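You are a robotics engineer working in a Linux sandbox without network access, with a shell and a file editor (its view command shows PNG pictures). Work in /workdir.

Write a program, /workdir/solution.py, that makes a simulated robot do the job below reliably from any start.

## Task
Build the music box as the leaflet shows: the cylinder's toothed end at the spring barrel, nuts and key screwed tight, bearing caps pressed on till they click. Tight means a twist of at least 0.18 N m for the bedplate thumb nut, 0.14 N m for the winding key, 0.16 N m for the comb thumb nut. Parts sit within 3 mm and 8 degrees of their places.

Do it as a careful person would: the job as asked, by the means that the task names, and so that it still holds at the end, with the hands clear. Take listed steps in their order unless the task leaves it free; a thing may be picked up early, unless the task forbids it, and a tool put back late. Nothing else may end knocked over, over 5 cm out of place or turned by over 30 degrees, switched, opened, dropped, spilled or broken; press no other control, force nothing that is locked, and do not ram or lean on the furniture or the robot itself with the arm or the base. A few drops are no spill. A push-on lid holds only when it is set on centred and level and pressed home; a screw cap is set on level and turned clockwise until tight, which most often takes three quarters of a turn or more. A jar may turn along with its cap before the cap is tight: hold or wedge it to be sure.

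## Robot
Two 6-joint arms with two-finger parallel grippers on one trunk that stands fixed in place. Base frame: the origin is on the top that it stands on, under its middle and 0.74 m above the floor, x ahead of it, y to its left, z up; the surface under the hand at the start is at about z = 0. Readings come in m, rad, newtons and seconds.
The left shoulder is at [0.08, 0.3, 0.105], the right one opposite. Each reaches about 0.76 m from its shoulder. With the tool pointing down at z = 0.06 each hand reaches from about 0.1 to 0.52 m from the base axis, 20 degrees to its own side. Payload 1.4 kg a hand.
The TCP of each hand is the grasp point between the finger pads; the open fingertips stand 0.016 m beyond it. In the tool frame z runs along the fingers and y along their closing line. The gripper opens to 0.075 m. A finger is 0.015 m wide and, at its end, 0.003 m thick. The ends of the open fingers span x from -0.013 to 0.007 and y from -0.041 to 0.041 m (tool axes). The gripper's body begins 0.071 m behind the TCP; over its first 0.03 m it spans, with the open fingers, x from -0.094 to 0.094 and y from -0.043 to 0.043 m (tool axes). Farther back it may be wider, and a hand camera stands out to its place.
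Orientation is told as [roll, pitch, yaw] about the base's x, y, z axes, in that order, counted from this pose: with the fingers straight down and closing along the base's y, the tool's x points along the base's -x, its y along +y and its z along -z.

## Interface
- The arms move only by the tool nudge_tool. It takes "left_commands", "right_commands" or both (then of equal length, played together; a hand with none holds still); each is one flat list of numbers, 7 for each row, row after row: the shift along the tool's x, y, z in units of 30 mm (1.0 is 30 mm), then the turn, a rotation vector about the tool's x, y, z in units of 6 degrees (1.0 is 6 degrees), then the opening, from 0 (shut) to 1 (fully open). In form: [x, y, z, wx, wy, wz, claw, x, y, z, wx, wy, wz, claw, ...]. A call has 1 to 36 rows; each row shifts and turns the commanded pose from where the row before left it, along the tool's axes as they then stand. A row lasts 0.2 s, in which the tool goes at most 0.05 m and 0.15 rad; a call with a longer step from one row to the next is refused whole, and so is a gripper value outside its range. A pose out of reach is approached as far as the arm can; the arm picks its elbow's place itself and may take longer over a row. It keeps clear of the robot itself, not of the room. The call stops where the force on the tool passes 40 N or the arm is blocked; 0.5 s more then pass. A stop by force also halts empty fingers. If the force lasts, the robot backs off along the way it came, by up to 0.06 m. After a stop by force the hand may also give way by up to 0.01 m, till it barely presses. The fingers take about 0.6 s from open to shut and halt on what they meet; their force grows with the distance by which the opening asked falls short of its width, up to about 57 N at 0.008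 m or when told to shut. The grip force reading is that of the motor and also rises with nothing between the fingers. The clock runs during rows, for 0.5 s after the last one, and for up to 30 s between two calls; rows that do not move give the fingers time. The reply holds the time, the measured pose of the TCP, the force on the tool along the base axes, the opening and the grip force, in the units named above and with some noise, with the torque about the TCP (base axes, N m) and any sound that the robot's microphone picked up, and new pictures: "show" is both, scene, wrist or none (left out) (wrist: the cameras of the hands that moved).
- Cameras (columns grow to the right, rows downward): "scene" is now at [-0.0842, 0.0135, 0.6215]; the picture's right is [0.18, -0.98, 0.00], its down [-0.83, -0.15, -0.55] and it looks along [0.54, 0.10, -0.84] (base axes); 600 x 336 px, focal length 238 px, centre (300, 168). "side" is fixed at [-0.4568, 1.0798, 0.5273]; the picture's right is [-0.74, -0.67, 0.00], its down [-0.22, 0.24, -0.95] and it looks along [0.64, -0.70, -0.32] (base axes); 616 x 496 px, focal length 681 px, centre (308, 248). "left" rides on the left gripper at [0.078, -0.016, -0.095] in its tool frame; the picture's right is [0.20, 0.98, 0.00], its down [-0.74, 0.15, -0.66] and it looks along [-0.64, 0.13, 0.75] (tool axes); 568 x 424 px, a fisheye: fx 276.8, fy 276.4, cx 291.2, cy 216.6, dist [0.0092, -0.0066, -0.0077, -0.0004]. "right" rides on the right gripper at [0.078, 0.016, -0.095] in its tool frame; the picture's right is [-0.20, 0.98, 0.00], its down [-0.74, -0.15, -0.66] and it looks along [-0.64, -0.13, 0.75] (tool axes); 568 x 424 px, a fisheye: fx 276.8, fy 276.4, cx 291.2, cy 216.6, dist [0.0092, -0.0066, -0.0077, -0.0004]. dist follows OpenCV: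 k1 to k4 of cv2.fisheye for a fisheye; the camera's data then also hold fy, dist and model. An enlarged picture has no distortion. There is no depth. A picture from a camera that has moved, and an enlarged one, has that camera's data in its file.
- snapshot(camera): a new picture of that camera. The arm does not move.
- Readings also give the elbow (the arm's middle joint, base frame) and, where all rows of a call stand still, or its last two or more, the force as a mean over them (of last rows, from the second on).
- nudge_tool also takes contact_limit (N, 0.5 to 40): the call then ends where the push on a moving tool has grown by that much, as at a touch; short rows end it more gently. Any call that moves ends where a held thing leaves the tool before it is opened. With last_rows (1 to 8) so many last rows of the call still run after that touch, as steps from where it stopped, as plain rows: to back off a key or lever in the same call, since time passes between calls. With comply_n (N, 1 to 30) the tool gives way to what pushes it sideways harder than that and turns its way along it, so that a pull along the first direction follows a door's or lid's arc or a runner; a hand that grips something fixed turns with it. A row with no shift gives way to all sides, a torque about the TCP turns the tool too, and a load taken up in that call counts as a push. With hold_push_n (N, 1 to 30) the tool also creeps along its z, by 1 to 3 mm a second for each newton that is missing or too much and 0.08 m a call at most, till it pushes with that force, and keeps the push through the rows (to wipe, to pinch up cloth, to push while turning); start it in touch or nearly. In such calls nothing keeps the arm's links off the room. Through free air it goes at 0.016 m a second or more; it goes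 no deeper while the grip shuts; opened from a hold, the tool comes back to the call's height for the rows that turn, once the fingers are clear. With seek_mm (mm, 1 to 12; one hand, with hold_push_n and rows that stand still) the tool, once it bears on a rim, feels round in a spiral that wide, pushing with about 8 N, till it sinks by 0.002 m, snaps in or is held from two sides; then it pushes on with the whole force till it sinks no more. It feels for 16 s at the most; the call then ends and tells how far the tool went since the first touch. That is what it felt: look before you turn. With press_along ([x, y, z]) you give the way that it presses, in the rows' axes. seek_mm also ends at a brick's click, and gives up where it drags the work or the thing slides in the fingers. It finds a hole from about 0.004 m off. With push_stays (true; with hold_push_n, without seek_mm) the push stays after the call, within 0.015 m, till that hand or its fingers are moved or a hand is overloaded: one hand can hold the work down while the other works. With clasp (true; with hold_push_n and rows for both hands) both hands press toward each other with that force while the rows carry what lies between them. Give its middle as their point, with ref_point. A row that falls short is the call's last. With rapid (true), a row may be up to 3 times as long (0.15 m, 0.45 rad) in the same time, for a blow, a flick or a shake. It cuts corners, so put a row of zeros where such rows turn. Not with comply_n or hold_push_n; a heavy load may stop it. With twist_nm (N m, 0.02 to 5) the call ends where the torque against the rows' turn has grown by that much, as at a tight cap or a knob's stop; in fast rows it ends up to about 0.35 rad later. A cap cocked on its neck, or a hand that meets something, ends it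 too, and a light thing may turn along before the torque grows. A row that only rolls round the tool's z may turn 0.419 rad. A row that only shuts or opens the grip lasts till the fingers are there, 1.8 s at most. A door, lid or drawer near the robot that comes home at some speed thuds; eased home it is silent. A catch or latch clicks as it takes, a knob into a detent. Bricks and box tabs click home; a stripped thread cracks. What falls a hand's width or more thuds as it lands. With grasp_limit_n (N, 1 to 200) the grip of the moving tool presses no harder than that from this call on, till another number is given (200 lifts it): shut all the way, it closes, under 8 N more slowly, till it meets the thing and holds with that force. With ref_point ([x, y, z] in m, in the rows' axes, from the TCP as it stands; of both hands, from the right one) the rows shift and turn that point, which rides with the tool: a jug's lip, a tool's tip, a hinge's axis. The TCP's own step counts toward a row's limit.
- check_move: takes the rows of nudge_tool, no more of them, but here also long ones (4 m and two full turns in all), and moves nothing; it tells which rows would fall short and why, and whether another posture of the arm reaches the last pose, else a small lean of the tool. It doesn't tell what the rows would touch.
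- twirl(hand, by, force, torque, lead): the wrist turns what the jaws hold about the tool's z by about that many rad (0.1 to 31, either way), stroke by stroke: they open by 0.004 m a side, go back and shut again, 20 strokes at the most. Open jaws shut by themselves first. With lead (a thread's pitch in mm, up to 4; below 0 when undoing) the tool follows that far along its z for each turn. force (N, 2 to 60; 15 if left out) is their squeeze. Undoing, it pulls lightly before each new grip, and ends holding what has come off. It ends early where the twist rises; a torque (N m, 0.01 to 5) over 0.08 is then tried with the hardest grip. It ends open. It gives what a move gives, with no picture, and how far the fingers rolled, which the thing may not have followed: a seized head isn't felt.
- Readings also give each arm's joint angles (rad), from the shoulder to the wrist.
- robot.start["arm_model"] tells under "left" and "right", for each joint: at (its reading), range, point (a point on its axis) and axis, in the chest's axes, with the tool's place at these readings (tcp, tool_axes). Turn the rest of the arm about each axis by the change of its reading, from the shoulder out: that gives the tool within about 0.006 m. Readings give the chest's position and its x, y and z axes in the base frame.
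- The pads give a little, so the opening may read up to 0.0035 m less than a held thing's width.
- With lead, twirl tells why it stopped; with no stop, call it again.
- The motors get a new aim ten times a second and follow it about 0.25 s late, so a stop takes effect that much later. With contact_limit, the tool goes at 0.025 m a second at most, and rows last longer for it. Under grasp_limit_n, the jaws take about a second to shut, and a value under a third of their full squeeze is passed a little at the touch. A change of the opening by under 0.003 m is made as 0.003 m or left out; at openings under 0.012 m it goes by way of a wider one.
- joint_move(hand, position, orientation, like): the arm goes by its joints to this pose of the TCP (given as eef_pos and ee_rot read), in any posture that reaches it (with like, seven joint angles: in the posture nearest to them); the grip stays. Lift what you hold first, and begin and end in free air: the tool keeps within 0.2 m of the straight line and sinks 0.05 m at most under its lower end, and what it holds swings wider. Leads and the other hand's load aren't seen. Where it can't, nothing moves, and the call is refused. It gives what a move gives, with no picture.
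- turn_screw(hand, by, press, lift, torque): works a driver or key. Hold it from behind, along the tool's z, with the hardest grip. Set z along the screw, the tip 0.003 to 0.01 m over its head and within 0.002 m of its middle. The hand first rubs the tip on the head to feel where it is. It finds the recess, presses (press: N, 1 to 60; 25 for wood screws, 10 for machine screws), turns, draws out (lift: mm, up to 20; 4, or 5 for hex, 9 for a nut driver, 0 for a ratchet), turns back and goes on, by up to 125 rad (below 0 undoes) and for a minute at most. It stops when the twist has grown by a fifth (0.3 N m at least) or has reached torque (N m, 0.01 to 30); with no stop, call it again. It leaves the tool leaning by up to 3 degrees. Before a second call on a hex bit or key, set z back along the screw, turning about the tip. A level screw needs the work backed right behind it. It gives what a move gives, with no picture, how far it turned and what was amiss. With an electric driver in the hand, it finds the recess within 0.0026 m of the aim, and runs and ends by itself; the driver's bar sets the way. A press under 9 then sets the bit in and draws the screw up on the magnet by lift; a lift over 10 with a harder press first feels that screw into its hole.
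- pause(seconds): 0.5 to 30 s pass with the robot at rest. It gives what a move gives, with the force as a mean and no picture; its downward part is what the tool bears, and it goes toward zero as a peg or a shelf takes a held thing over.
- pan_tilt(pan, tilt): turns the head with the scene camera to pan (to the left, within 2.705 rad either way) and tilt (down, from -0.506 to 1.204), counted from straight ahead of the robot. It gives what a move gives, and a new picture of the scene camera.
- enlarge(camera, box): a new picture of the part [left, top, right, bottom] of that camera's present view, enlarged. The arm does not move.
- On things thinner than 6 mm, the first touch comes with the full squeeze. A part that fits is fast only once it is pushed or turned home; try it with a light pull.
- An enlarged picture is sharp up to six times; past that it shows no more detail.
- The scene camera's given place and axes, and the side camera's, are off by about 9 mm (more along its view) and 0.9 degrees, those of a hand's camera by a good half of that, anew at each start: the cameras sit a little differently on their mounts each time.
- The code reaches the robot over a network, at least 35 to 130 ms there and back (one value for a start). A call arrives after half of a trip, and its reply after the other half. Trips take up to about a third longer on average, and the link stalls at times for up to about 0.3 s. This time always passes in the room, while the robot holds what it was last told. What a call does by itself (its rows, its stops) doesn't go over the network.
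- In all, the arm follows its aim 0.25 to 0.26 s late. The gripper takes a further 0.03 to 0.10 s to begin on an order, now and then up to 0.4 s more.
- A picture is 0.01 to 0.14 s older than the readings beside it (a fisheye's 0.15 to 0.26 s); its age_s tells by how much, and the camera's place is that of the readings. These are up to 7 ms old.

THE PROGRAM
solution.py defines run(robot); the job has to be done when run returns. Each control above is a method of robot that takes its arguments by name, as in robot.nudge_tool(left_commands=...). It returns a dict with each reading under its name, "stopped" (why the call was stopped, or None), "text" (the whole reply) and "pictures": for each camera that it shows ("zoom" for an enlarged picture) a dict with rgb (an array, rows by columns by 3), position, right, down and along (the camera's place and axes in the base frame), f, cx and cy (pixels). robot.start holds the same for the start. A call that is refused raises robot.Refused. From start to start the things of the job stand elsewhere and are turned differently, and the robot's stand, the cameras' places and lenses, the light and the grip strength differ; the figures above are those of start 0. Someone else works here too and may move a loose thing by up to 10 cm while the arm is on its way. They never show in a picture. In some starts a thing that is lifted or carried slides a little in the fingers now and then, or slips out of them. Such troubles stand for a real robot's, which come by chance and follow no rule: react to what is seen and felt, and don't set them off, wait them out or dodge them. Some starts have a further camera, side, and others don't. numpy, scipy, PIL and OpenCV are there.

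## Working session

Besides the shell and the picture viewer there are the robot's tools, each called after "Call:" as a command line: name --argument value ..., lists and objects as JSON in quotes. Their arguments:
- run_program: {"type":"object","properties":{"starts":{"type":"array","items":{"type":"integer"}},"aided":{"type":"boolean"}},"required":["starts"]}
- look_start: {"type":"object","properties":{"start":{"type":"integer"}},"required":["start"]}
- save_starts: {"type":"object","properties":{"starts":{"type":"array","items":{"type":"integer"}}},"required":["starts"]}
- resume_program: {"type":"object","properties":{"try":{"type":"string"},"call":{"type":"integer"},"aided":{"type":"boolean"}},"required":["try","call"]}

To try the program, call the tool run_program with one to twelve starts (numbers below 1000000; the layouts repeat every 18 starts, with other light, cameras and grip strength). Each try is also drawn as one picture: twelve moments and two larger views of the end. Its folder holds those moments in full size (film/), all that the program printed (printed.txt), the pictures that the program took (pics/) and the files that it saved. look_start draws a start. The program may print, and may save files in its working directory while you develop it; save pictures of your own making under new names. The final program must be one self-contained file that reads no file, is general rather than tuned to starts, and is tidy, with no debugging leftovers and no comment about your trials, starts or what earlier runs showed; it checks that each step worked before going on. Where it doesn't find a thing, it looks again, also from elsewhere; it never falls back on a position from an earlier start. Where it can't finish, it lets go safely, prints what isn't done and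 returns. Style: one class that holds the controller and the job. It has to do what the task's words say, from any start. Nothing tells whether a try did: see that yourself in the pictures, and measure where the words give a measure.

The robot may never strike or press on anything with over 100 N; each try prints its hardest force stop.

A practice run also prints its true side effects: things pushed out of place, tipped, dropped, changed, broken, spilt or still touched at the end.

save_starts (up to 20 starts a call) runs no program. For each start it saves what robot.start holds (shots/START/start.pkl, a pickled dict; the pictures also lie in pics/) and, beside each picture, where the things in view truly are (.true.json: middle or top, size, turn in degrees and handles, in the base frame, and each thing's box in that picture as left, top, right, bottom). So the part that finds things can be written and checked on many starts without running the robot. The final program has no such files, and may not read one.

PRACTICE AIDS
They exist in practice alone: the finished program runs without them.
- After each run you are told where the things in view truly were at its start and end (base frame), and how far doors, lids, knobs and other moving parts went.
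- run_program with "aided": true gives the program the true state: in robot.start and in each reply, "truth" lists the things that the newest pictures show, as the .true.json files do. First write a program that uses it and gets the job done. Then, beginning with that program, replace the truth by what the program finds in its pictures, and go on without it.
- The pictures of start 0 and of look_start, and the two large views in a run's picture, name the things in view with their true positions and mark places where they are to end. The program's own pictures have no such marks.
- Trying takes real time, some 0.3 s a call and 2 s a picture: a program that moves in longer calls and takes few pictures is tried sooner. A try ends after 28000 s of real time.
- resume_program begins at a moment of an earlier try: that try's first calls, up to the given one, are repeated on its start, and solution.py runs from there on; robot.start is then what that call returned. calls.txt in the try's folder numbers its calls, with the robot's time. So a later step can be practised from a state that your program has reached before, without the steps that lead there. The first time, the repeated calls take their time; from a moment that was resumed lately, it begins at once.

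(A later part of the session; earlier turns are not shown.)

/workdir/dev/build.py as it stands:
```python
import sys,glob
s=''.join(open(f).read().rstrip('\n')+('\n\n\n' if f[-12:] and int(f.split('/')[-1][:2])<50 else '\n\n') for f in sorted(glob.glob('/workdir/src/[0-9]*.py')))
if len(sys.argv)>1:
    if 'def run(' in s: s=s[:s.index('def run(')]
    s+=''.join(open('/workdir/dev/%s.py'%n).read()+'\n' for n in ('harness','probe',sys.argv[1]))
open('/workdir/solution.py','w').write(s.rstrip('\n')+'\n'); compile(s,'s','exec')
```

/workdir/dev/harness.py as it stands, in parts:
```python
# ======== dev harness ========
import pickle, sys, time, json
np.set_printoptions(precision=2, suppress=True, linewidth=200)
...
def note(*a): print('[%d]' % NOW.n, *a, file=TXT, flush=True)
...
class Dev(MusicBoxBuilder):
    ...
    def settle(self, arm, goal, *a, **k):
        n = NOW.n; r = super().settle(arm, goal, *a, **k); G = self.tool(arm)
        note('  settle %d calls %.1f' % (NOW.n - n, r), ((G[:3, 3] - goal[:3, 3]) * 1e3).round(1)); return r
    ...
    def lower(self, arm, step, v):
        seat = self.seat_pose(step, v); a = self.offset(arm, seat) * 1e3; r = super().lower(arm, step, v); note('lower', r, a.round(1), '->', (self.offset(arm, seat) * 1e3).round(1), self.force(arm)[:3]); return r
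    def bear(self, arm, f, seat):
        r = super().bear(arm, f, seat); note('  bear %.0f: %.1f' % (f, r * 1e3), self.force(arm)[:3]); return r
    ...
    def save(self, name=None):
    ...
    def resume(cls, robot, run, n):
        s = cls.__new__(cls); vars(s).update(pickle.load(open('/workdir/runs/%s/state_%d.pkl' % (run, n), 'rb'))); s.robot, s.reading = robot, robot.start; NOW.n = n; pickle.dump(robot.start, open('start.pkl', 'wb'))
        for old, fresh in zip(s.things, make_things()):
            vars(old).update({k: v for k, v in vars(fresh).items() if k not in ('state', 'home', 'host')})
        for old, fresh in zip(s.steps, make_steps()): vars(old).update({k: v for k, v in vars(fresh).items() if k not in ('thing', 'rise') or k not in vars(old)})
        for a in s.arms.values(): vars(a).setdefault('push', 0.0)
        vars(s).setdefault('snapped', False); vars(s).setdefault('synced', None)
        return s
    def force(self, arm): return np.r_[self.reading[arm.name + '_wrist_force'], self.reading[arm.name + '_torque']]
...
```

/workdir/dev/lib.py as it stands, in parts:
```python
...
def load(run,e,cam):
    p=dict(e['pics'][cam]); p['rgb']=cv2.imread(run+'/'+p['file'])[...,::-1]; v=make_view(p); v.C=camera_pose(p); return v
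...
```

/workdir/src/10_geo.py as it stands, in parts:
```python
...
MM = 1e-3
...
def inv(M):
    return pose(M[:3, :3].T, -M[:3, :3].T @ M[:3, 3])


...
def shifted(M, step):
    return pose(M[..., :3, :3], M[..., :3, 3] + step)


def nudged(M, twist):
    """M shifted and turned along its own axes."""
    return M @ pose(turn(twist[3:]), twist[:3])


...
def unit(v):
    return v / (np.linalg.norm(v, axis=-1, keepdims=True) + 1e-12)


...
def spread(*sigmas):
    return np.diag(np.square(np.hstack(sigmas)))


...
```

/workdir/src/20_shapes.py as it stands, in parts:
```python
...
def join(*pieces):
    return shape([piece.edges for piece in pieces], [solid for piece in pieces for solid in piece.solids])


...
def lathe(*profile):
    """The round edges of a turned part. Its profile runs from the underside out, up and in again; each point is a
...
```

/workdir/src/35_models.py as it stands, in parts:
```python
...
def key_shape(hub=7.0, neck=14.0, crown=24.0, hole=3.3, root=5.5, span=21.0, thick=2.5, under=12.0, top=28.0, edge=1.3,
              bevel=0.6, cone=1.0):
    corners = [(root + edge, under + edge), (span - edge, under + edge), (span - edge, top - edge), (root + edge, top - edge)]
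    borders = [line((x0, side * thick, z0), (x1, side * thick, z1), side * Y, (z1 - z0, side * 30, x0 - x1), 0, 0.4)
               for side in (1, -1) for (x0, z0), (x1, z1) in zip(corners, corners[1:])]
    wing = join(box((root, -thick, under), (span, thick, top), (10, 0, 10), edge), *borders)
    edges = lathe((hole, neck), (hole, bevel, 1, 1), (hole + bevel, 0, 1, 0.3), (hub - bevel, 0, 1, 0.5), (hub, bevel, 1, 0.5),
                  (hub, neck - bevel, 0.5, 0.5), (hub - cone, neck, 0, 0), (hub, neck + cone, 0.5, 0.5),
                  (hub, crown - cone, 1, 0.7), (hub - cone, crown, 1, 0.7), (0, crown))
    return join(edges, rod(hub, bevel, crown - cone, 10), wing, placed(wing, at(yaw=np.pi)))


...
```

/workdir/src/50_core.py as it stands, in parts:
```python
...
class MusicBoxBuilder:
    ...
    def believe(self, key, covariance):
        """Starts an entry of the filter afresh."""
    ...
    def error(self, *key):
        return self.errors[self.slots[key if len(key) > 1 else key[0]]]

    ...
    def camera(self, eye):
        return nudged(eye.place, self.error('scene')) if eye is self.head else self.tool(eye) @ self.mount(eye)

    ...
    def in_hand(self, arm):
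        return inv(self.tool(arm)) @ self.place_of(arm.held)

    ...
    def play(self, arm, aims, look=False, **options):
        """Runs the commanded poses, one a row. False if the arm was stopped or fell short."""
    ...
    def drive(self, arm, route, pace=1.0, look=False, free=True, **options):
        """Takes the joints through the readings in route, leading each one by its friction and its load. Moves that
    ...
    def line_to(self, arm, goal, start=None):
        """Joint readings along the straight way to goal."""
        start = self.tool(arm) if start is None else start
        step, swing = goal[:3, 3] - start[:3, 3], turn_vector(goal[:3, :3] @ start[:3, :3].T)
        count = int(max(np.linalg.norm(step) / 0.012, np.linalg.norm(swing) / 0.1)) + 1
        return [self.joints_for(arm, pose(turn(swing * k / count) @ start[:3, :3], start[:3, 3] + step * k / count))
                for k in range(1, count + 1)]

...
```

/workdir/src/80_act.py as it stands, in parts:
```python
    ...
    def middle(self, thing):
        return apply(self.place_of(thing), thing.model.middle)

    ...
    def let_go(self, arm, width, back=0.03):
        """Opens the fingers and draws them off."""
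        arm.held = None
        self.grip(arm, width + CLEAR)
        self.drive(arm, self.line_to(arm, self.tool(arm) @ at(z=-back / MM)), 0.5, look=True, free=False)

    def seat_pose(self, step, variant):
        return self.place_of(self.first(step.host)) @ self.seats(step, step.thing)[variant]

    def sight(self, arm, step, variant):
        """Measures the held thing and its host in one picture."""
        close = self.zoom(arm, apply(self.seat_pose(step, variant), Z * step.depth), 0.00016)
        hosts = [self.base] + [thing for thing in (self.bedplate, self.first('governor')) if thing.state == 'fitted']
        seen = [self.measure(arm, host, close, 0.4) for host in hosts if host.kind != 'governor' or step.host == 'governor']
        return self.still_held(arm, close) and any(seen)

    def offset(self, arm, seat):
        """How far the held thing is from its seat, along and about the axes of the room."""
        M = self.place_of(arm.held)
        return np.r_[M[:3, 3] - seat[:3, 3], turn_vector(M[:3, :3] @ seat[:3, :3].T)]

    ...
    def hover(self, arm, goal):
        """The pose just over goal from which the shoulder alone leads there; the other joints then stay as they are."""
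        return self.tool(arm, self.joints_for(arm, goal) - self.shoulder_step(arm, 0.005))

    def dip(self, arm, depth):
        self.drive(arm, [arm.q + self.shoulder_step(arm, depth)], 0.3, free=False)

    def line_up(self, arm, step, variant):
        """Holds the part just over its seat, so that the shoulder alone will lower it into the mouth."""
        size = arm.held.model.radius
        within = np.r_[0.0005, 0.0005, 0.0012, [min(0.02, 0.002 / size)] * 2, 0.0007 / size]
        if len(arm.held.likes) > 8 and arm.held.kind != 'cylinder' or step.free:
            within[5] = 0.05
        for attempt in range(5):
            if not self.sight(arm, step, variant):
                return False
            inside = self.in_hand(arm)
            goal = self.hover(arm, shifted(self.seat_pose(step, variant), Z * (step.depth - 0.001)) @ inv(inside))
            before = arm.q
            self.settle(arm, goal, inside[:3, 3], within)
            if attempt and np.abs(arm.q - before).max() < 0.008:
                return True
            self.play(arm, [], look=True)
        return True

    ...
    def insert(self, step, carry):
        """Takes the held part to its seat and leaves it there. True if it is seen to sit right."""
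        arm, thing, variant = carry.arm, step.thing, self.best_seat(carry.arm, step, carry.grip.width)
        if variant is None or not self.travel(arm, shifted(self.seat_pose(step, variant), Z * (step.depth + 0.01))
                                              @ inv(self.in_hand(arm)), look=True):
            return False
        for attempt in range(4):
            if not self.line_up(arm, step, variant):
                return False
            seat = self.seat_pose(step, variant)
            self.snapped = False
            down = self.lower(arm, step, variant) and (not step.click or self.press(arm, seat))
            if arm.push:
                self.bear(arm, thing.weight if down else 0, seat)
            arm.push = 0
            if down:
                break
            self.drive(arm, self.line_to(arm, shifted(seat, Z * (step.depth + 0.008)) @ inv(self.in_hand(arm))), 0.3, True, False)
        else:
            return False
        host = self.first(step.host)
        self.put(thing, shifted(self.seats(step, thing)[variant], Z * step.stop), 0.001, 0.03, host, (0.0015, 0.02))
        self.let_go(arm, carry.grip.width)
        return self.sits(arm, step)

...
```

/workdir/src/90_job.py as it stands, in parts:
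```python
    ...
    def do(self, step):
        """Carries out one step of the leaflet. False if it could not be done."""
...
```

View /workdir/dev/m1.png

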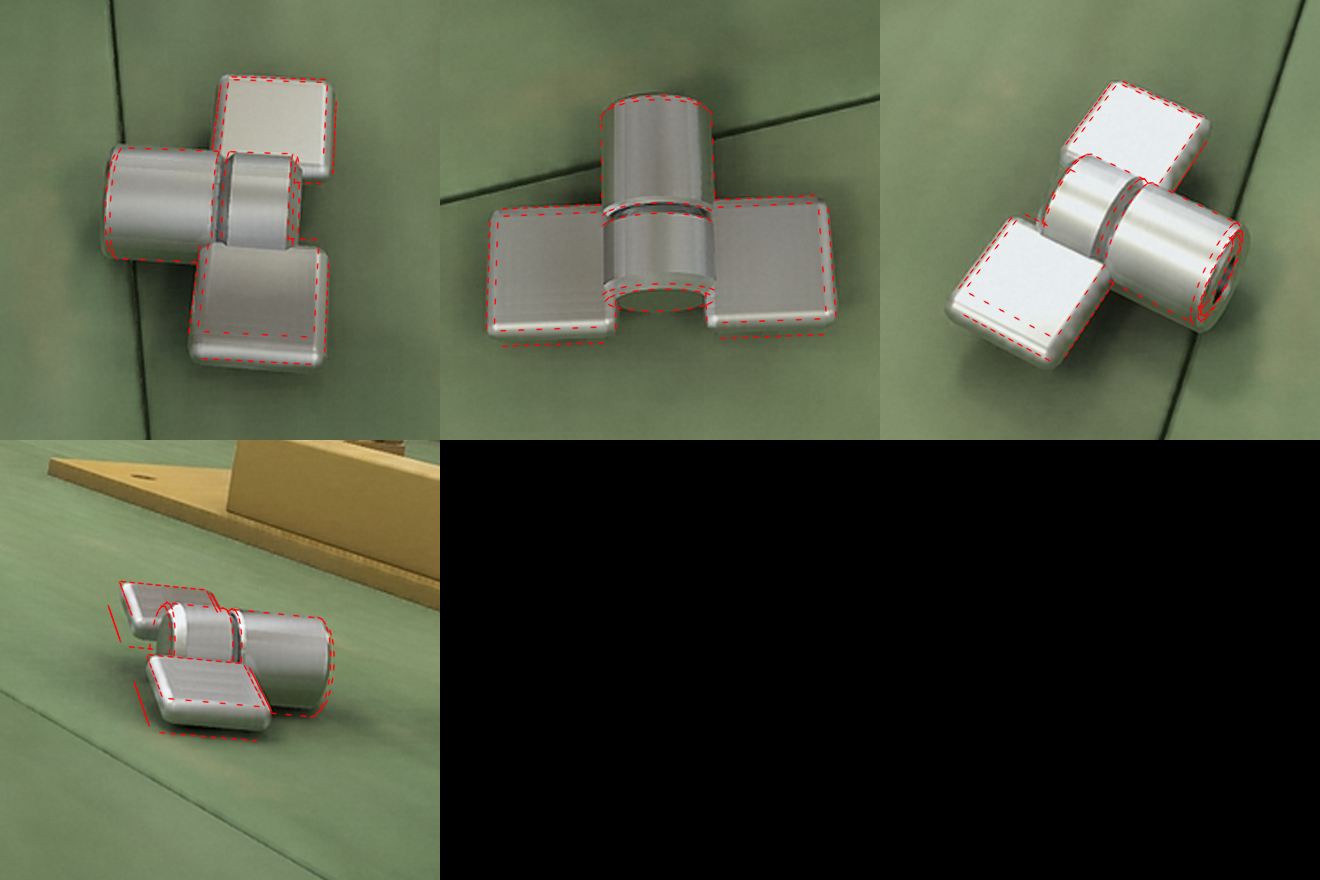

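```bash
cd /workdir && python3 - <<'E'
p='src/35_models.py'; s=open(p).read()
s=s.replace("bevel=0.6, cone=1.0):","bevel=0.6, cone=1.5):")
open(p,'w').write(s)
p='src/80_act.py'; s=open(p).read()
old=s[s.index("    def line_up("):s.index("    def bear(")]
new='''    def line_up(self, arm, step, variant, beyond):
        """Holds the part just over its seat, or beyond it as the camera looks, so that the shoulder alone will lower
        it into the mouth. False if that cannot be seen to be so."""
        size = arm.held.model.radius
        within = np.r_[0.0006, 0.0006, 0.0015, [min(0.025, 0.002 / size)] * 2, 0.0007 / size]
        if len(arm.held.likes) > 8 and arm.held.kind != 'cylinder' or step.free:
            within[5] = 0.08
        for attempt in range(5):
            if not self.sight(arm, step, variant):
                return False
            inside, seat = self.in_hand(arm), self.seat_pose(step, variant)
            aside = beyond * unit((seat - self.camera(arm))[:3, 3] * [1, 1, 0])
            goal, before = self.hover(arm, shifted(seat, aside + Z * (step.depth - 0.001)) @ inv(inside)), arm.q
            miss = self.settle(arm, goal, inside[:3, 3], within)
            if attempt and np.abs(arm.q - before).max() < 0.008 * attempt and miss < 1 + 0.3 * attempt:
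                return True
            self.play(arm, [], look=True)
        return miss < 4

    def lower(self, arm, step, variant):
        """Lets the lined-up part down. True if it went as far as it should without force."""
        seat, mouth = self.seat_pose(step, variant), max(step.depth - 0.004, step.stop + 0.002)
        self.dip(arm, self.offset(arm, seat)[2] - max(step.stop - 0.001, step.depth - 0.007))
        if self.offset(arm, seat)[2] > mouth and all(self.bear(arm, arm.held.weight + force, seat) > mouth for force in (3, 6)):
            return False
        if step.click:
            return True
        arm.push = 0
        goal = shifted(seat, self.offset(arm, seat)[:3] * [0.5, 0.5, 0] + Z * (step.stop - 0.002))
        self.drive(arm, self.line_to(arm, goal @ inv(self.in_hand(arm))), 0.25, free=False)
        return any(self.bear(arm, arm.held.weight + force, seat) < step.stop + 0.002 for force in (3, 6, 9))

'''
s=s.replace(old,new)
s=s.replace("""        for attempt in range(4):
            if not self.line_up(arm, step, variant):
                return False""","""        for beyond in np.array([0, 0, 1.2, -1.2, 2.4, -2.4]) * MM:
            if not self.line_up(arm, step, variant, beyond):
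                return False""")
s=s.replace("shifted(seat, Z * (step.depth + 0.008)) @ inv(self.in_hand(arm))), 0.3, True, False)","shifted(seat, Z * (step.depth + 0.012)) @ inv(self.in_hand(arm))), 0.3, True, False)")
open(p,'w').write(s)
p='dev/harness.py'; s=open(p).read()
s=s.replace("""    def bear(self, arm, f, seat):""","""    def let_go(self, arm, *a, **k):
        step = next((x for x in self.steps if x.thing is arm.held), None)
        if step and getattr(self, '_seat', None) is not None and arm.held and arm.held.state == 'fitted' and os.environ.get('X', '1'):
            self.play(arm, [], look=True); th = arm.held; keep = (th.host, th.home, th.state, self.errors.copy(), self.doubt.copy())
            th.host, th.home, th.state = self._held; self.believe(th.name, spread([1e-4] * 3, [1e-3] * 3)); self.sight(arm, step, self._seat); o = self.offset(arm, self.seat_pose(step, self._seat)); d = unit(self.middle(th) - self.camera(arm)[:3, 3])
            note('SEATED', th.kind, o * 1e3, 'sight', d, 'along %.2f' % (1e3 * (o[:2] @ d[:2]) / (d[:2] @ d[:2])))
            th.host, th.home, th.state, self.errors, self.doubt = keep; self._seat = None
        super().let_go(arm, *a, **k)
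    def bear(self, arm, f, seat):""")
s=s.replace("seat = self.seat_pose(step, v); a =","self._seat = v; self._held = (arm, nudged(arm.held.home, self.error(arm.held.name)), 'held'); seat = self.seat_pose(step, v); a =")
s=s.replace("import pickle, sys, time, json","import pickle, sys, time, json, os")
open(p,'w').write(s)
E
cat > dev/x_e.py <<'E'
def run(robot):
    s = Dev.resume(robot,'024_start13',346)
    try:
        for a in s.arms.values(): a.trim*=0
        for k in (9,10,11,13):
            note('STEP',k,s.steps[k].kind); ok=s.do(s.steps[k]); note('DONE',ok); s.save('step')
            if not ok: break
    finally: s.save()
E
python3 dev/build.py x_e
```

```text
(no output)
```

Call:
resume_program --try "024_start13" --call 346 --aided true

```text
start 13: the program ran to its end; ended at 695 s after 145 calls; force stops 0; side effects: none; picture: runs/030_start13/film.png
truly, at the start (base frame, m): bedplate middle [0.47, 0.385, 0.026], turned -90.0 degrees; spring barrel middle [0.325, 0.488, 0.012], turned -151.0 degrees; pinned cylinder middle [0.495, -0.203, 0.018], turned -83.0 degrees; steel comb middle [0.388, -0.162, 0.006], turned -110.0 degrees; governor middle [0.208, -0.264, 0.024], turned 76.0 degrees; governor fan middle [0.156, 0.028, 0.007], turned -105.0 degrees; large bell middle [0.313, -0.282, 0.013], turned -112.0 degrees; middle bell middle [0.593, -0.409, 0.013], turned -107.0 degrees; small bell middle [0.228, 0.009, 0.013], turned 158.0 degrees; bedplate thumb nut middle [0.358, 0.271, 0.009], turned 93.0 degrees; bedplate thumb nut middle [0.291, 0.421, 0.009], turned -2.0 degrees; winding key middle [0.269, 0.277, 0.007], turned -102.0 degrees; bearing cap middle [0.216, 0.346, 0.008], turned -38.0 degrees;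 bearing cap middle [0.171, 0.442, 0.008], turned -92.0 degrees; comb thumb nut middle [0.411, -0.312, 0.009], turned 144.0 degrees; comb thumb nut middle [0.409, -0.422, 0.009], turned 104.0 degrees
truly, at the end (base frame, m): bedplate middle [0.375, 0.08, 0.055], turned -90.0 degrees; spring barrel middle [0.402, 0.18, 0.046], turned 150.0 degrees; pinned cylinder middle [0.389, 0.08, 0.058], turned -90.0 degrees; steel comb middle [0.349, 0.08, 0.063], turned -90.0 degrees; governor middle [0.402, -0.022, 0.058], turned 90.0 degrees; governor fan middle [0.402, -0.022, 0.071], turned 180.0 degrees; large bell middle [0.462, 0.142, 0.088], turned 26.0 degrees; middle bell middle [0.593, -0.409, 0.013], turned -107.0 degrees; small bell middle [0.228, 0.009, 0.013], turned 158.0 degrees; bedplate thumb nut middle [0.358, 0.271, 0.009], turned 93.0 degrees; bedplate thumb nut middle [0.338, 0.18, 0.043], turned -83.0 degrees; winding key middle [0.269, 0.277, 0.007], turned -102.0 degrees; bearing cap middle [0.388, 0.014, 0.076], turned -92.0 degrees; bearing cap middle [0.388, 0.146, 0.076], turned -89.0 degrees; comb thumb nut middle [0.411, -0.312, 0.009], turned 144.0 degrees; comb thumb nut middle [0.409, -0.422, 0.009], turned 104.0 degrees
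```

```bash
cd /workdir && cat runs/030*/trace.txt | grep -v "see . b[ae]" | cut -c1-200
```

```text
[346] STEP 9 governor
[346] plan governor#4 0.0s right lean 20 -> [ 0.4  -0.02  0.03];
[349]   see r governor#4 0.83 n177 s1.3 [ -0.8  -0.9   0.9   5.6  -3.  -18. ]
[349]   settle 0 calls 0.6 [-0.7  1.5  2.9]
[353]   settle 3 calls 0.5 [-0.6  0.4 -0.3]
[357]   see r governor#4 0.92 n102 s1.1 [-0.1 -0.7  1.2  9.5 -8.8 -1.1]
[357] took True 0.0211 [ 0.3  1.9 -3.5]
[359]   see r governor#4 0.87 n91 s0.7 [ 0.1  0.2 -0.   5.2 -2.3 -3.1]
[364]   settle 5 calls 0.9 [ 0.5  0.1 -0.4]
[366]   see r governor#4 0.83 n95 s0.7 [-0.1 -0.   0.1  0.7  0.7 -4.2]
[366]   settle 0 calls 0.7 [ 0.7  0.3 -0.2]
[369]   bear 3: -1.1 [6.3 3.  2.2]
[369] lower True [ 0.7  0.7 11.9  3.5  8.7 19.5] -> [-1.1  0.5 -1.1  4.7  0.5  2.9] [6.3 3.  2.2]
[370]   bear 0: -0.8 [5.8 2.7 1.2]
[372]   see r governor#4 0.82 n76 s0.5 [-0.  -0.   0.1  2.2 -0.1 -1.1]
[372] SEATED governor [-0.05  0.72 -0.21  6.54 -4.4   1.54] sight [ 0.08  0.85 -0.52] along 0.83
[375]   see r governor#4 0.88 n135 s0.6 [-0.1  0.4 -0.6 -5.2 -1.1 -7.2]
[375] sits True [-0.32 -0.09 -0.54] [-4. -1.]
[375] DONE True
[375] CHECKPOINT step clock 532.5 real 40
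[375] STEP 10 barrel
[375] plan barrel#5 0.1s left lean 0 -> [0.4  0.18 0.03];
[380]   settle 1 calls 0.2 [-0.3  0.5  0.3]
[384]   settle 3 calls 1.2 [ 1.3 -0.7  1.9]
[388] took True 0.0421 [-0.2  0.1 -3.5]
[393]   settle 3 calls 0.9 [ 0.8 -0.1 -0.7]
[395]   settle 0 calls 0.9 [ 0.4 -0.  -1.4]
[398]   bear 3: -0.4 [ 5.3 -1.1  4.6]
[398] lower True [  0.6  -0.   39.5   3.5  -1.7 -47.7] -> [-0.4 -0.3 -0.4  1.3 -5.4 -5.1] [ 5.3 -1.1  4.6]
[399]   bear 0: -0.3 [ 2.5 -0.1  0.3]
[401] SEATED barrel [-0.08 -0.26 -0.1   0.6  -5.95  1.64] sight [ 0.05  0.62 -0.78] along -0.43
[404] sits True [ 0.36 -0.16 -0.37] [-2.  1.]
[404] DONE True
[404] CHECKPOINT step clock 573.9 real 80
[404] STEP 11 fan
[404] plan fan#6 0.1s right lean 20 -> [ 0.4  -0.02  0.06];
[408]   see r fan#6 0.82 n204 s0.6 [ 1.   0.4 -0.   1.1 -4.5  6.1]
[410]   see r fan#6 0.85 n198 s1.3 [-0.7  1.   0.7  1.4 -5.1  5. ]
[410]   settle 0 calls 0.7 [ 0.2 -1.3  3.3]
[411]   settle 0 calls 0.6 [-0.4 -0.7  0. ]
[415]   see r fan#6 0.78 n140 s0.9 [  0.1   0.2   0.7   2.2 -13.8  -0.5]
[415] took True 0.0117 [ 0.   0.2 -2.7]
[417]   see r governor#4 0.85 n131 s1.1 [ 0.2 -0.5  0.2  5.2  2.5 -1.4]
[417]   see r fan#6 0.75 n139 s0.3 [-0.2 -0.   0.1  2.3  1.  -0.5]
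[422]   settle 5 calls 1.9 [0.4 0.3 2.9]
[424]   see r governor#4 0.87 n123 s0.6 [ 0.1 -0.1  0.   2.5  2.4 -1. ]
[424]   see r fan#6 0.73 n139 s0.3 [-0.1  0.  -0.   2.8  2.2  0.4]
[426]   settle 2 calls 0.6 [ 0.   0.3 -0.5]
[428]   see r governor#4 0.82 n109 s0.6 [ 0.1 -0.   0.1  2.   2.6 -0.5]
[428]   see r fan#6 0.75 n139 s0.3 [-0.  -0.  -0.   0.7  2.5  0. ]
[431]   settle 3 calls 1.0 [ 0.1  0.4 -1.4]
[433]   see r governor#4 0.82 n113 s0.3 [ 0.  -0.  -0.   2.8  1.4  0.2]
[433]   see r fan#6 0.78 n139 s0.2 [-0.  -0.   0.   0.8  1.3 -0.8]
[433]   settle 0 calls 0.6 [ 0.5 -0.1 -0.6]
[435]   bear 3: 6.0 [-0.1  0.2  2.8]
[437]   bear 3: -0.8 [4.  5.3 4.6]
[437] lower True [  0.5  -0.1  20.5   2.7  -0.4 -46.7] -> [-0.3 -0.7 -0.8  0.7 -7.5  0.9] [4.  5.3 4.6]
[438]   bear 0: -0.6 [ 1.6  2.2 -1. ]
[440]   see r governor#4 0.71 n79 s0.9 [-0.1 -0.1 -0.1  5.4 -2.9  1.8]
[440]   see r fan#6 0.71 n85 s0.2 [ 0.  -0.  -0.  -0.3  0.5  0.9]
[440] SEATED fan [ 0.61 -0.69  0.17  1.72 -9.86  0.79] sight [ 0.84 -0.08 -0.53] along 0.80
[443]   see r fan#6 0.85 n153 s0.9 [ 0.2 -0.9  0.  -4.5 -5.   1.2]
[443] sits True [-0.81 -0.13  0.07] [4. 4.]
[443] DONE True
[443] CHECKPOINT step clock 625.0 real 145
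[443] STEP 13 large bell
[443] plan large bell#14 0.4s right lean 0 -> [0.16 0.04 0.  ]; left lean 20 -> [0.46 0.14 0.07];
[445]   MISS right large bell#14 share 0.28 n 88
[445]   see r large bell#14 0.88 n174 s1.8 [-6.2 10.9  0.2  1.8  4.6  0.4]
[446]   settle 1 calls 0.6 [ 0.8 -1.8  1.5]
[447]   settle 0 calls 0.3 [-0.3  0.3  0.7]
[451]   see r large bell#14 0.84 n101 s0.7 [ 0.   0.2  1.  -3.3  2.7  0. ]
[451] took True 0.0123 [-0.2 -1.2 -3.5]
[453]   see r large bell#14 0.81 n101 s0.3 [-0.1  0.1  0.1  1.3 -1.1 -0. ]
[454]   settle 1 calls 0.4 [-0.5 -0.  -0.7]
[458]   see r large bell#14 0.85 n177 s0.7 [-0.3 -0.9  0.2  1.5  4.1  0.1]
[458] plan large bell#14 0.0s left lean 20 -> [0.46 0.14 0.07];
[462]   see l large bell#14 0.87 n162 s2.0 [ 1.  -2.5  1.4 -7.9 -0.5  0.1]
[463]   settle 1 calls 0.3 [0.9 0.5 0.8]
[466]   settle 2 calls 0.7 [-0.8 -0.1  0. ]
[470]   see l large bell#14 0.82 n87 s0.5 [-0.4 -0.2  0.7  1.8 -0.1 -0. ]
[470] took True 0.0122 [ 0.1  1.6 -3.1]
[472]   see l large bell#14 0.84 n87 s0.4 [ 0.1 -0.1  0.1  1.2 -1.9  0. ]
[477]   settle 5 calls 1.4 [0.2 0.2 0.2]
[479]   see l large bell#14 0.85 n87 s0.2 [ 0.  -0.   0.1  0.8 -0.1  0. ]
[480]   settle 1 calls 0.8 [ 0.1 -0.5  1.2]
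[482]   see l large bell#14 0.83 n87 s0.2 [ 0.  -0.   0.   0.5 -0.1  0. ]
[482]   settle 0 calls 0.5 [ 0.4 -0.5  0.3]
[485]   bear 3: 0.2 [ 5.5 -1.3  2.4]
[485] lower True [  0.1  -0.1  32.6  10.4  -4.4 -12.8] -> [-0.2 -0.9  0.2 -7.7  0.6  4.3] [ 5.5 -1.3  2.4]
[486]   bear 0: 1.0 [ 5.3 -1.5  0.4]
[488]   see l large bell#14 0.82 n87 s0.3 [-0.   0.  -0.1  1.5  0.4 -0. ]
[488] SEATED large bell [-0.36 -0.59  0.35 -9.65  1.33  6.83] sight [-0.14  0.19 -0.97] along -1.10
[491]   see l large bell#14 0.87 n160 s0.5 [-0.2 -0.4 -0.   3.3 -2.3 -0.1]
[491] sits True [ 0.37 -0.22 -0.03] [ 3. -2.]
[491] DONE True
[491] CHECKPOINT step clock 695.0 real 228
```

```bash
cd /workdir && ls runs | tail -3 && ls runs/030_start13/*.pkl
cat > dev/x_e.py <<'E'
def run(robot):
    s = Dev.resume(robot,'030_start13',491)
    try:
        for k in (7,12):
            note('STEP',k,s.steps[k].kind); ok=s.do(s.steps[k]); note('DONE',ok); s.save('step')
    finally: s.save()
E
python3 dev/build.py x_e
```

```text
028_start13
029_start13
030_start13
runs/030_start13/log.pkl
runs/030_start13/start.pkl
runs/030_start13/state_375.pkl
runs/030_start13/state_404.pkl
runs/030_start13/state_443.pkl
runs/030_start13/state_491.pkl
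```

Call:
resume_program --try "030_start13" --call 491 --aided true

```text
start 13: the program crashed; ended at 892 s after 102 calls; force stops 0; side effects: none; picture: runs/031_start13/film.png
truly, at the start (base frame, m): bedplate middle [0.47, 0.385, 0.026], turned -90.0 degrees; spring barrel middle [0.325, 0.488, 0.012], turned -151.0 degrees; pinned cylinder middle [0.495, -0.203, 0.018], turned -83.0 degrees; steel comb middle [0.388, -0.162, 0.006], turned -110.0 degrees; governor middle [0.208, -0.264, 0.024], turned 76.0 degrees; governor fan middle [0.156, 0.028, 0.007], turned -105.0 degrees; large bell middle [0.313, -0.282, 0.013], turned -112.0 degrees; middle bell middle [0.593, -0.409, 0.013], turned -107.0 degrees; small bell middle [0.228, 0.009, 0.013], turned 158.0 degrees; bedplate thumb nut middle [0.358, 0.271, 0.009], turned 93.0 degrees; bedplate thumb nut middle [0.291, 0.421, 0.009], turned -2.0 degrees; winding key middle [0.269, 0.277, 0.007], turned -102.0 degrees; bearing cap middle [0.216, 0.346, 0.008], turned -38.0 degrees; bearing cap middle [0.171, 0.442, 0.008], turned -92.0 degrees; comb thumb nut middle [0.411, -0.312, 0.009], turned 144.0 degrees; comb thumb nut middle [0.409, -0.422, 0.009], turned 104.0 degrees
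truly, at the end (base frame, m): bedplate middle [0.375, 0.08, 0.055], turned -90.0 degrees; spring barrel middle [0.402, 0.18, 0.046], turned 150.0 degrees; pinned cylinder middle [0.389, 0.08, 0.058], turned -90.0 degrees; steel comb middle [0.349, 0.08, 0.063], turned -90.0 degrees; governor middle [0.402, -0.022, 0.058], turned 90.0 degrees; governor fan middle [0.402, -0.022, 0.071], turned 180.0 degrees; large bell middle [0.462, 0.142, 0.088], turned 26.0 degrees; middle bell middle [0.593, -0.409, 0.013], turned -107.0 degrees; small bell middle [0.228, 0.009, 0.013], turned 158.0 degrees; bedplate thumb nut middle [0.358, 0.271, 0.009], turned 93.0 degrees; bedplate thumb nut middle [0.338, 0.18, 0.043], turned -83.0 degrees; winding key middle [-0.052, 0.573, 0.007], turned 90.0 degrees; bearing cap middle [0.388, 0.014, 0.076], turned -92.0 degrees; bearing cap middle [0.388, 0.146, 0.076], turned -89.0 degrees; comb thumb nut middle [0.338, 0.117, 0.078], turned -132.0 degrees; comb thumb nut middle [0.409, -0.422, 0.009], turned 104.0 degrees
Traceback (most recent call last):
  File "solution.py", line 1776, in run
    note('STEP',k,s.steps[k].kind); ok=s.do(s.steps[k]); note('DONE',ok); s.save('step')
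                                       ~~~~^^^^^^^^^^^^
  File "solution.py", line 1640, in do
    step.thing, carries = self.choose(step)
                          ~~~~~~~~~~~^^^^^^
  File "solution.py", line 1695, in choose
    t = time.time(); thing, carries = super().choose(step)
                                      ~~~~~~~~~~~~~~^^^^^^
  File "solution.py", line 1324, in choose
    if min(plan[0] for plan in plans) > 10:
       ~~~^^^^^^^^^^^^^^^^^^^^^^^^^^^
ValueError: min() iterable argument is empty
```

```bash
cd /workdir && cat runs/031*/trace.txt | grep -v "see . b[ae]" | cut -c1-200
```

```text
[491] STEP 7 comb nut
[491] plan comb nut#10 0.1s right lean 30 -> [0.34 0.12 0.07];
[495]   see r comb nut#10 0.83 n143 s1.9 [ 0.4 -4.4  0.1 -9.7  5.9 -2.1]
[495]   settle 0 calls 0.9 [-2.7  1.7  4.2]
[498]   settle 2 calls 0.4 [ 0.3 -0.4 -0.6]
[502]   see r comb nut#10 0.84 n98 s0.7 [ 0.1  0.1  1.   4.1  1.8 -0. ]
[502] took True 0.0217 [ 0.   0.3 -3.8]
[504]   see r comb nut#10 0.87 n98 s0.3 [-0.  -0.1  0.1  3.2  0.6  0. ]
[507]   settle 3 calls 0.4 [ 0.4  0.4 -0. ]
[509]   see r comb nut#10 0.85 n98 s0.3 [-0.  -0.1  0.1  3.2  0.5  0. ]
[509]   settle 0 calls 1.0 [ 0.9 -0.1  0.6]
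[512]   bear 3: 4.3 [7.  7.  4.8]
[512] lower True [ 0.7  0.1 16.7  2.2  0.8 33.5] -> [ 0.6 -0.1  4.3  4.2 -0.3  2.4] [7.  7.  4.8]
[513]   bear 0: 4.8 [6.5 4.5 0. ]
[515]   see r comb nut#10 0.89 n96 s0.5 [ 0.   0.  -0.1 -0.8 -1.7 -0. ]
[515] SEATED comb nut [ 0.07  0.39  4.94  5.43  1.31 -2.52] sight [ 0.08  0.92 -0.39] along 0.43
[518]   see r comb nut#10 0.84 n145 s0.8 [ 0.1  0.4 -1.1  0.7  1.3 -0. ]
[518] sits True [-0.22  0.11  5.03] [0. 1.]
[522]   see l comb nut#10 0.85 n152 s0.3 [-0.1 -0.  -0.3 -2.8  0.   0.2]
[522] sits True [-0.2   0.05  4.74] [-0.  1.]
[522]   settle 0 calls 0.5 [1.3 0.8 2.4]
[523]   settle 0 calls 0.7 [ 0.3  1.5 -1.5]
[525]   roll True tz 0.08
[527]   settle 0 calls 0.9 [-1.1 -2.8 -0.6]
[529]   roll True tz 0.08
[531]   settle 0 calls 0.9 [-0.7 -2.8 -0.1]
[533]   roll True tz 0.04
[536]   see l comb nut#10 0.86 n145 s0.4 [-0.  -0.3  0.4 -0.7 -1.   0.1]
[536] sits True [-0.11  0.05  3.18] [-1.  1.]
[536]   settle 0 calls 0.6 [ 0.7 -1.9  0.7]
[538]   roll True tz 0.09
[540]   settle 0 calls 0.8 [ 0.3 -2.5  0.6]
[542]   roll True tz 0.08
[545]   settle 1 calls 0.8 [ 0.7 -1.1  1.7]
[547]   roll True tz 0.06
[550]   see l comb nut#10 0.86 n143 s0.3 [-0.  -0.1  0.5 -2.2  1.6  0. ]
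[550] sits True [-0.1   0.05  1.79] [-1.  1.]
[551]   settle 1 calls 0.5 [ 0.9 -1.5  0.8]
[553]   roll True tz 0.06
[556]   see l comb nut#10 0.86 n143 s0.2 [ 0.  -0.1  0.2 -1.4 -0.5  0.2]
[556] sits True [-0.05  0.09  1.34] [-2.  1.]
[557]   settle 1 calls 0.6 [ 1.5 -1.2  1.1]
[559]   roll True tz 0.09
[562]   see l comb nut#10 0.87 n145 s0.2 [-0.  -0.1  0.1 -1.2 -0.9  0.2]
[562] sits True [-0.01  0.07  0.79] [-2.  1.]
[562]   settle 0 calls 0.9 [ 1.4 -2.7  1.1]
[565]   roll True tz 0.11
[568]   see l comb nut#10 0.87 n141 s0.3 [-0.   0.2  0.2 -0.7 -0.1  0. ]
[568] sits True [-0.07  0.05  0.43] [-2.  1.]
[568]   settle 0 calls 0.7 [ 0.5 -2.2  0.8]
[570] TEXT stopped in row 29 (left hand): the torque grew by the amount asked; the commanded pose is now the measured one
[571]   roll False tz 0.01
[572]   roll True tz 0.40
[573]   roll True tz 0.45
[574]   roll True tz -0.10
[577]   see l comb nut#10 0.88 n142 s1.0 [ 0.2 -0.1  0.2  5.1  7.4  0.7]
[577] sits True [-0.04  0.15  0.05] [-1.  2.]
[577] DONE True
[577] CHECKPOINT step clock 861.1 real 674
[577] STEP 12 key
[577] plan key#7 1.3s left lean 0 -> [-0.06  0.58  0.01]; left lean 52 -> [ 0.22 -0.05  0.  ]; left lean 0 -> [0.4  0.18 0.06];
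[579]   see l key#7 0.59 n265 s2.5 [-0.6  0.5 -2.  -4.3 -4.6 -3.2]
[579]   settle 0 calls 0.8 [-1.4  0.1  4.1]
[581]   settle 1 calls 0.6 [ 0.5  0.3 -1.3]
[585]   see l key#7 0.54 n209 s1.3 [ 0.1  0.   2.   0.3  2.6 -0.4]
[585] took True 0.0409 [ 0.5 -0.9 -4.8]
[588]   MISS left key#7 share 0.58 n 104
[588]   see l key#7 0.52 n205 s1.8 [  1.9   0.   -0.5   3.7 -84.3   3.9]
[589]   settle 1 calls 0.5 [-2.1 -1.7 -0.8]
[593]   MISS left key#7 share 0.63 n 132
[593]   MISS left key#7 share 0.59 n 133
```

```bash
cd /workdir/dev && python3 - <<'E'
import pickle
log=pickle.load(open('/workdir/runs/031_start13/log.pkl','rb')); c=None
print(' '.join('%d:%s%d/%.0f'%(e['n'],e['name'][0],e['rows'],e['real']) for e in log))
E
S=440 C=3 python3 show.py 031 579 585 588 592 593
```

```text
492:n22/3 493:j0/0 494:n14/3 495:e0/1 496:n3/1 497:n1/0 498:n1/0 499:n2/1 500:n2/1 501:n7/2 502:e0/1 503:n35/10 504:e0/1 505:n4/2 506:n3/1 507:n1/1 508:n3/2 509:e0/1 510:n5/2 511:n5/6 512:n4/5 513:n4/5 514:n3/6 515:e0/1 516:n2/5 517:n6/2 518:e0/1 519:n30/5 520:j0/1 521:n19/4 522:e0/1 523:n3/1 524:n2/4 525:n11/15 526:n2/5 527:n11/2 528:n2/4 529:n11/14 530:n2/4 531:n11/2 532:n2/4 533:n11/15 534:n2/3 535:n14/3 536:e0/1 537:n2/4 538:n11/11 539:n2/4 540:n11/2 541:n2/4 542:n11/15 543:n2/4 544:n11/2 545:n2/1 546:n2/5 547:n11/16 548:n2/5 549:n14/3 550:e0/1 551:n3/1 552:n2/5 553:n11/15 554:n2/5 555:n14/3 556:e0/1 557:n3/1 558:n2/5 559:n11/16 560:n2/5 561:n14/3 562:e0/1 563:n2/5 564:n36/62 565:n2/5 566:n2/5 567:n14/3 568:e0/1 569:n2/6 570:n36/39 571:j0/3 572:n3/5 573:n3/5 574:n2/4 575:n2/2 576:n6/2 577:e0/1 578:n18/4 579:e0/1 580:n3/1 581:n3/1 582:n3/1 583:n2/1 584:n7/2 585:e0/1 586:n36/8 587:n13/4 588:e0/1 589:n3/1 590:n4/1 591:n2/1 592:n7/2 593:e0/1
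```

View /workdir/dev/m1.png

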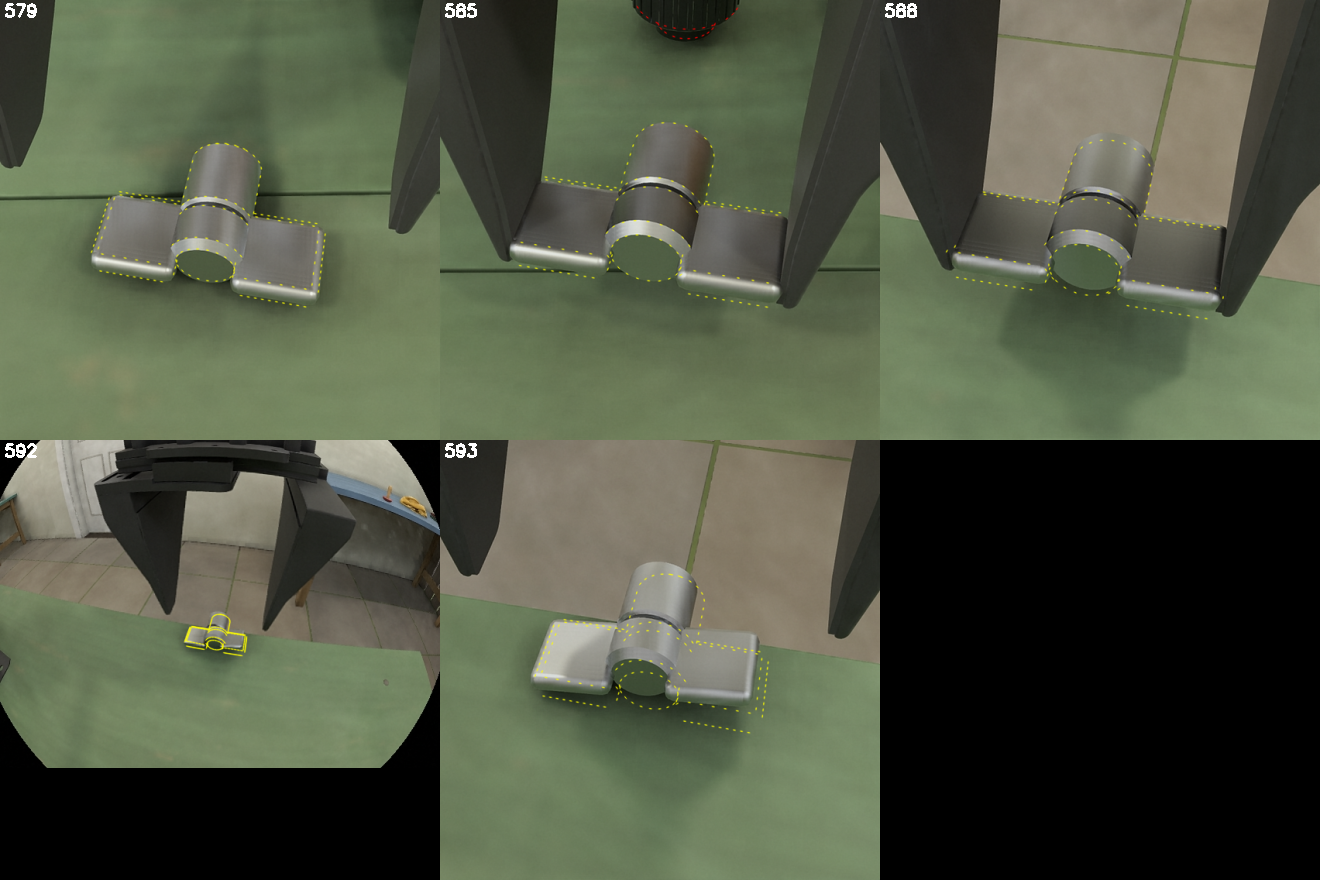

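```bash
cd /workdir/dev && python3 - <<'E'
import cv2,numpy as np
ims=[]
for n,c in ((588,(300,310)),(593,(270,290))):
    im=cv2.imread('/workdir/runs/031_start13/p%04d_zoom.png'%n)[::-1,::-1].copy()
    x=cv2.getRectSubPix(im,(380,300),c); x=cv2.resize(x,None,fx=1.8,fy=1.8,interpolation=cv2.INTER_CUBIC)
    ims.append(np.clip((x.astype(float)-40)*1.5,0,255).astype(np.uint8))
cv2.imwrite('m1.png',np.hstack(ims))
E
```

```text
(no output)
```

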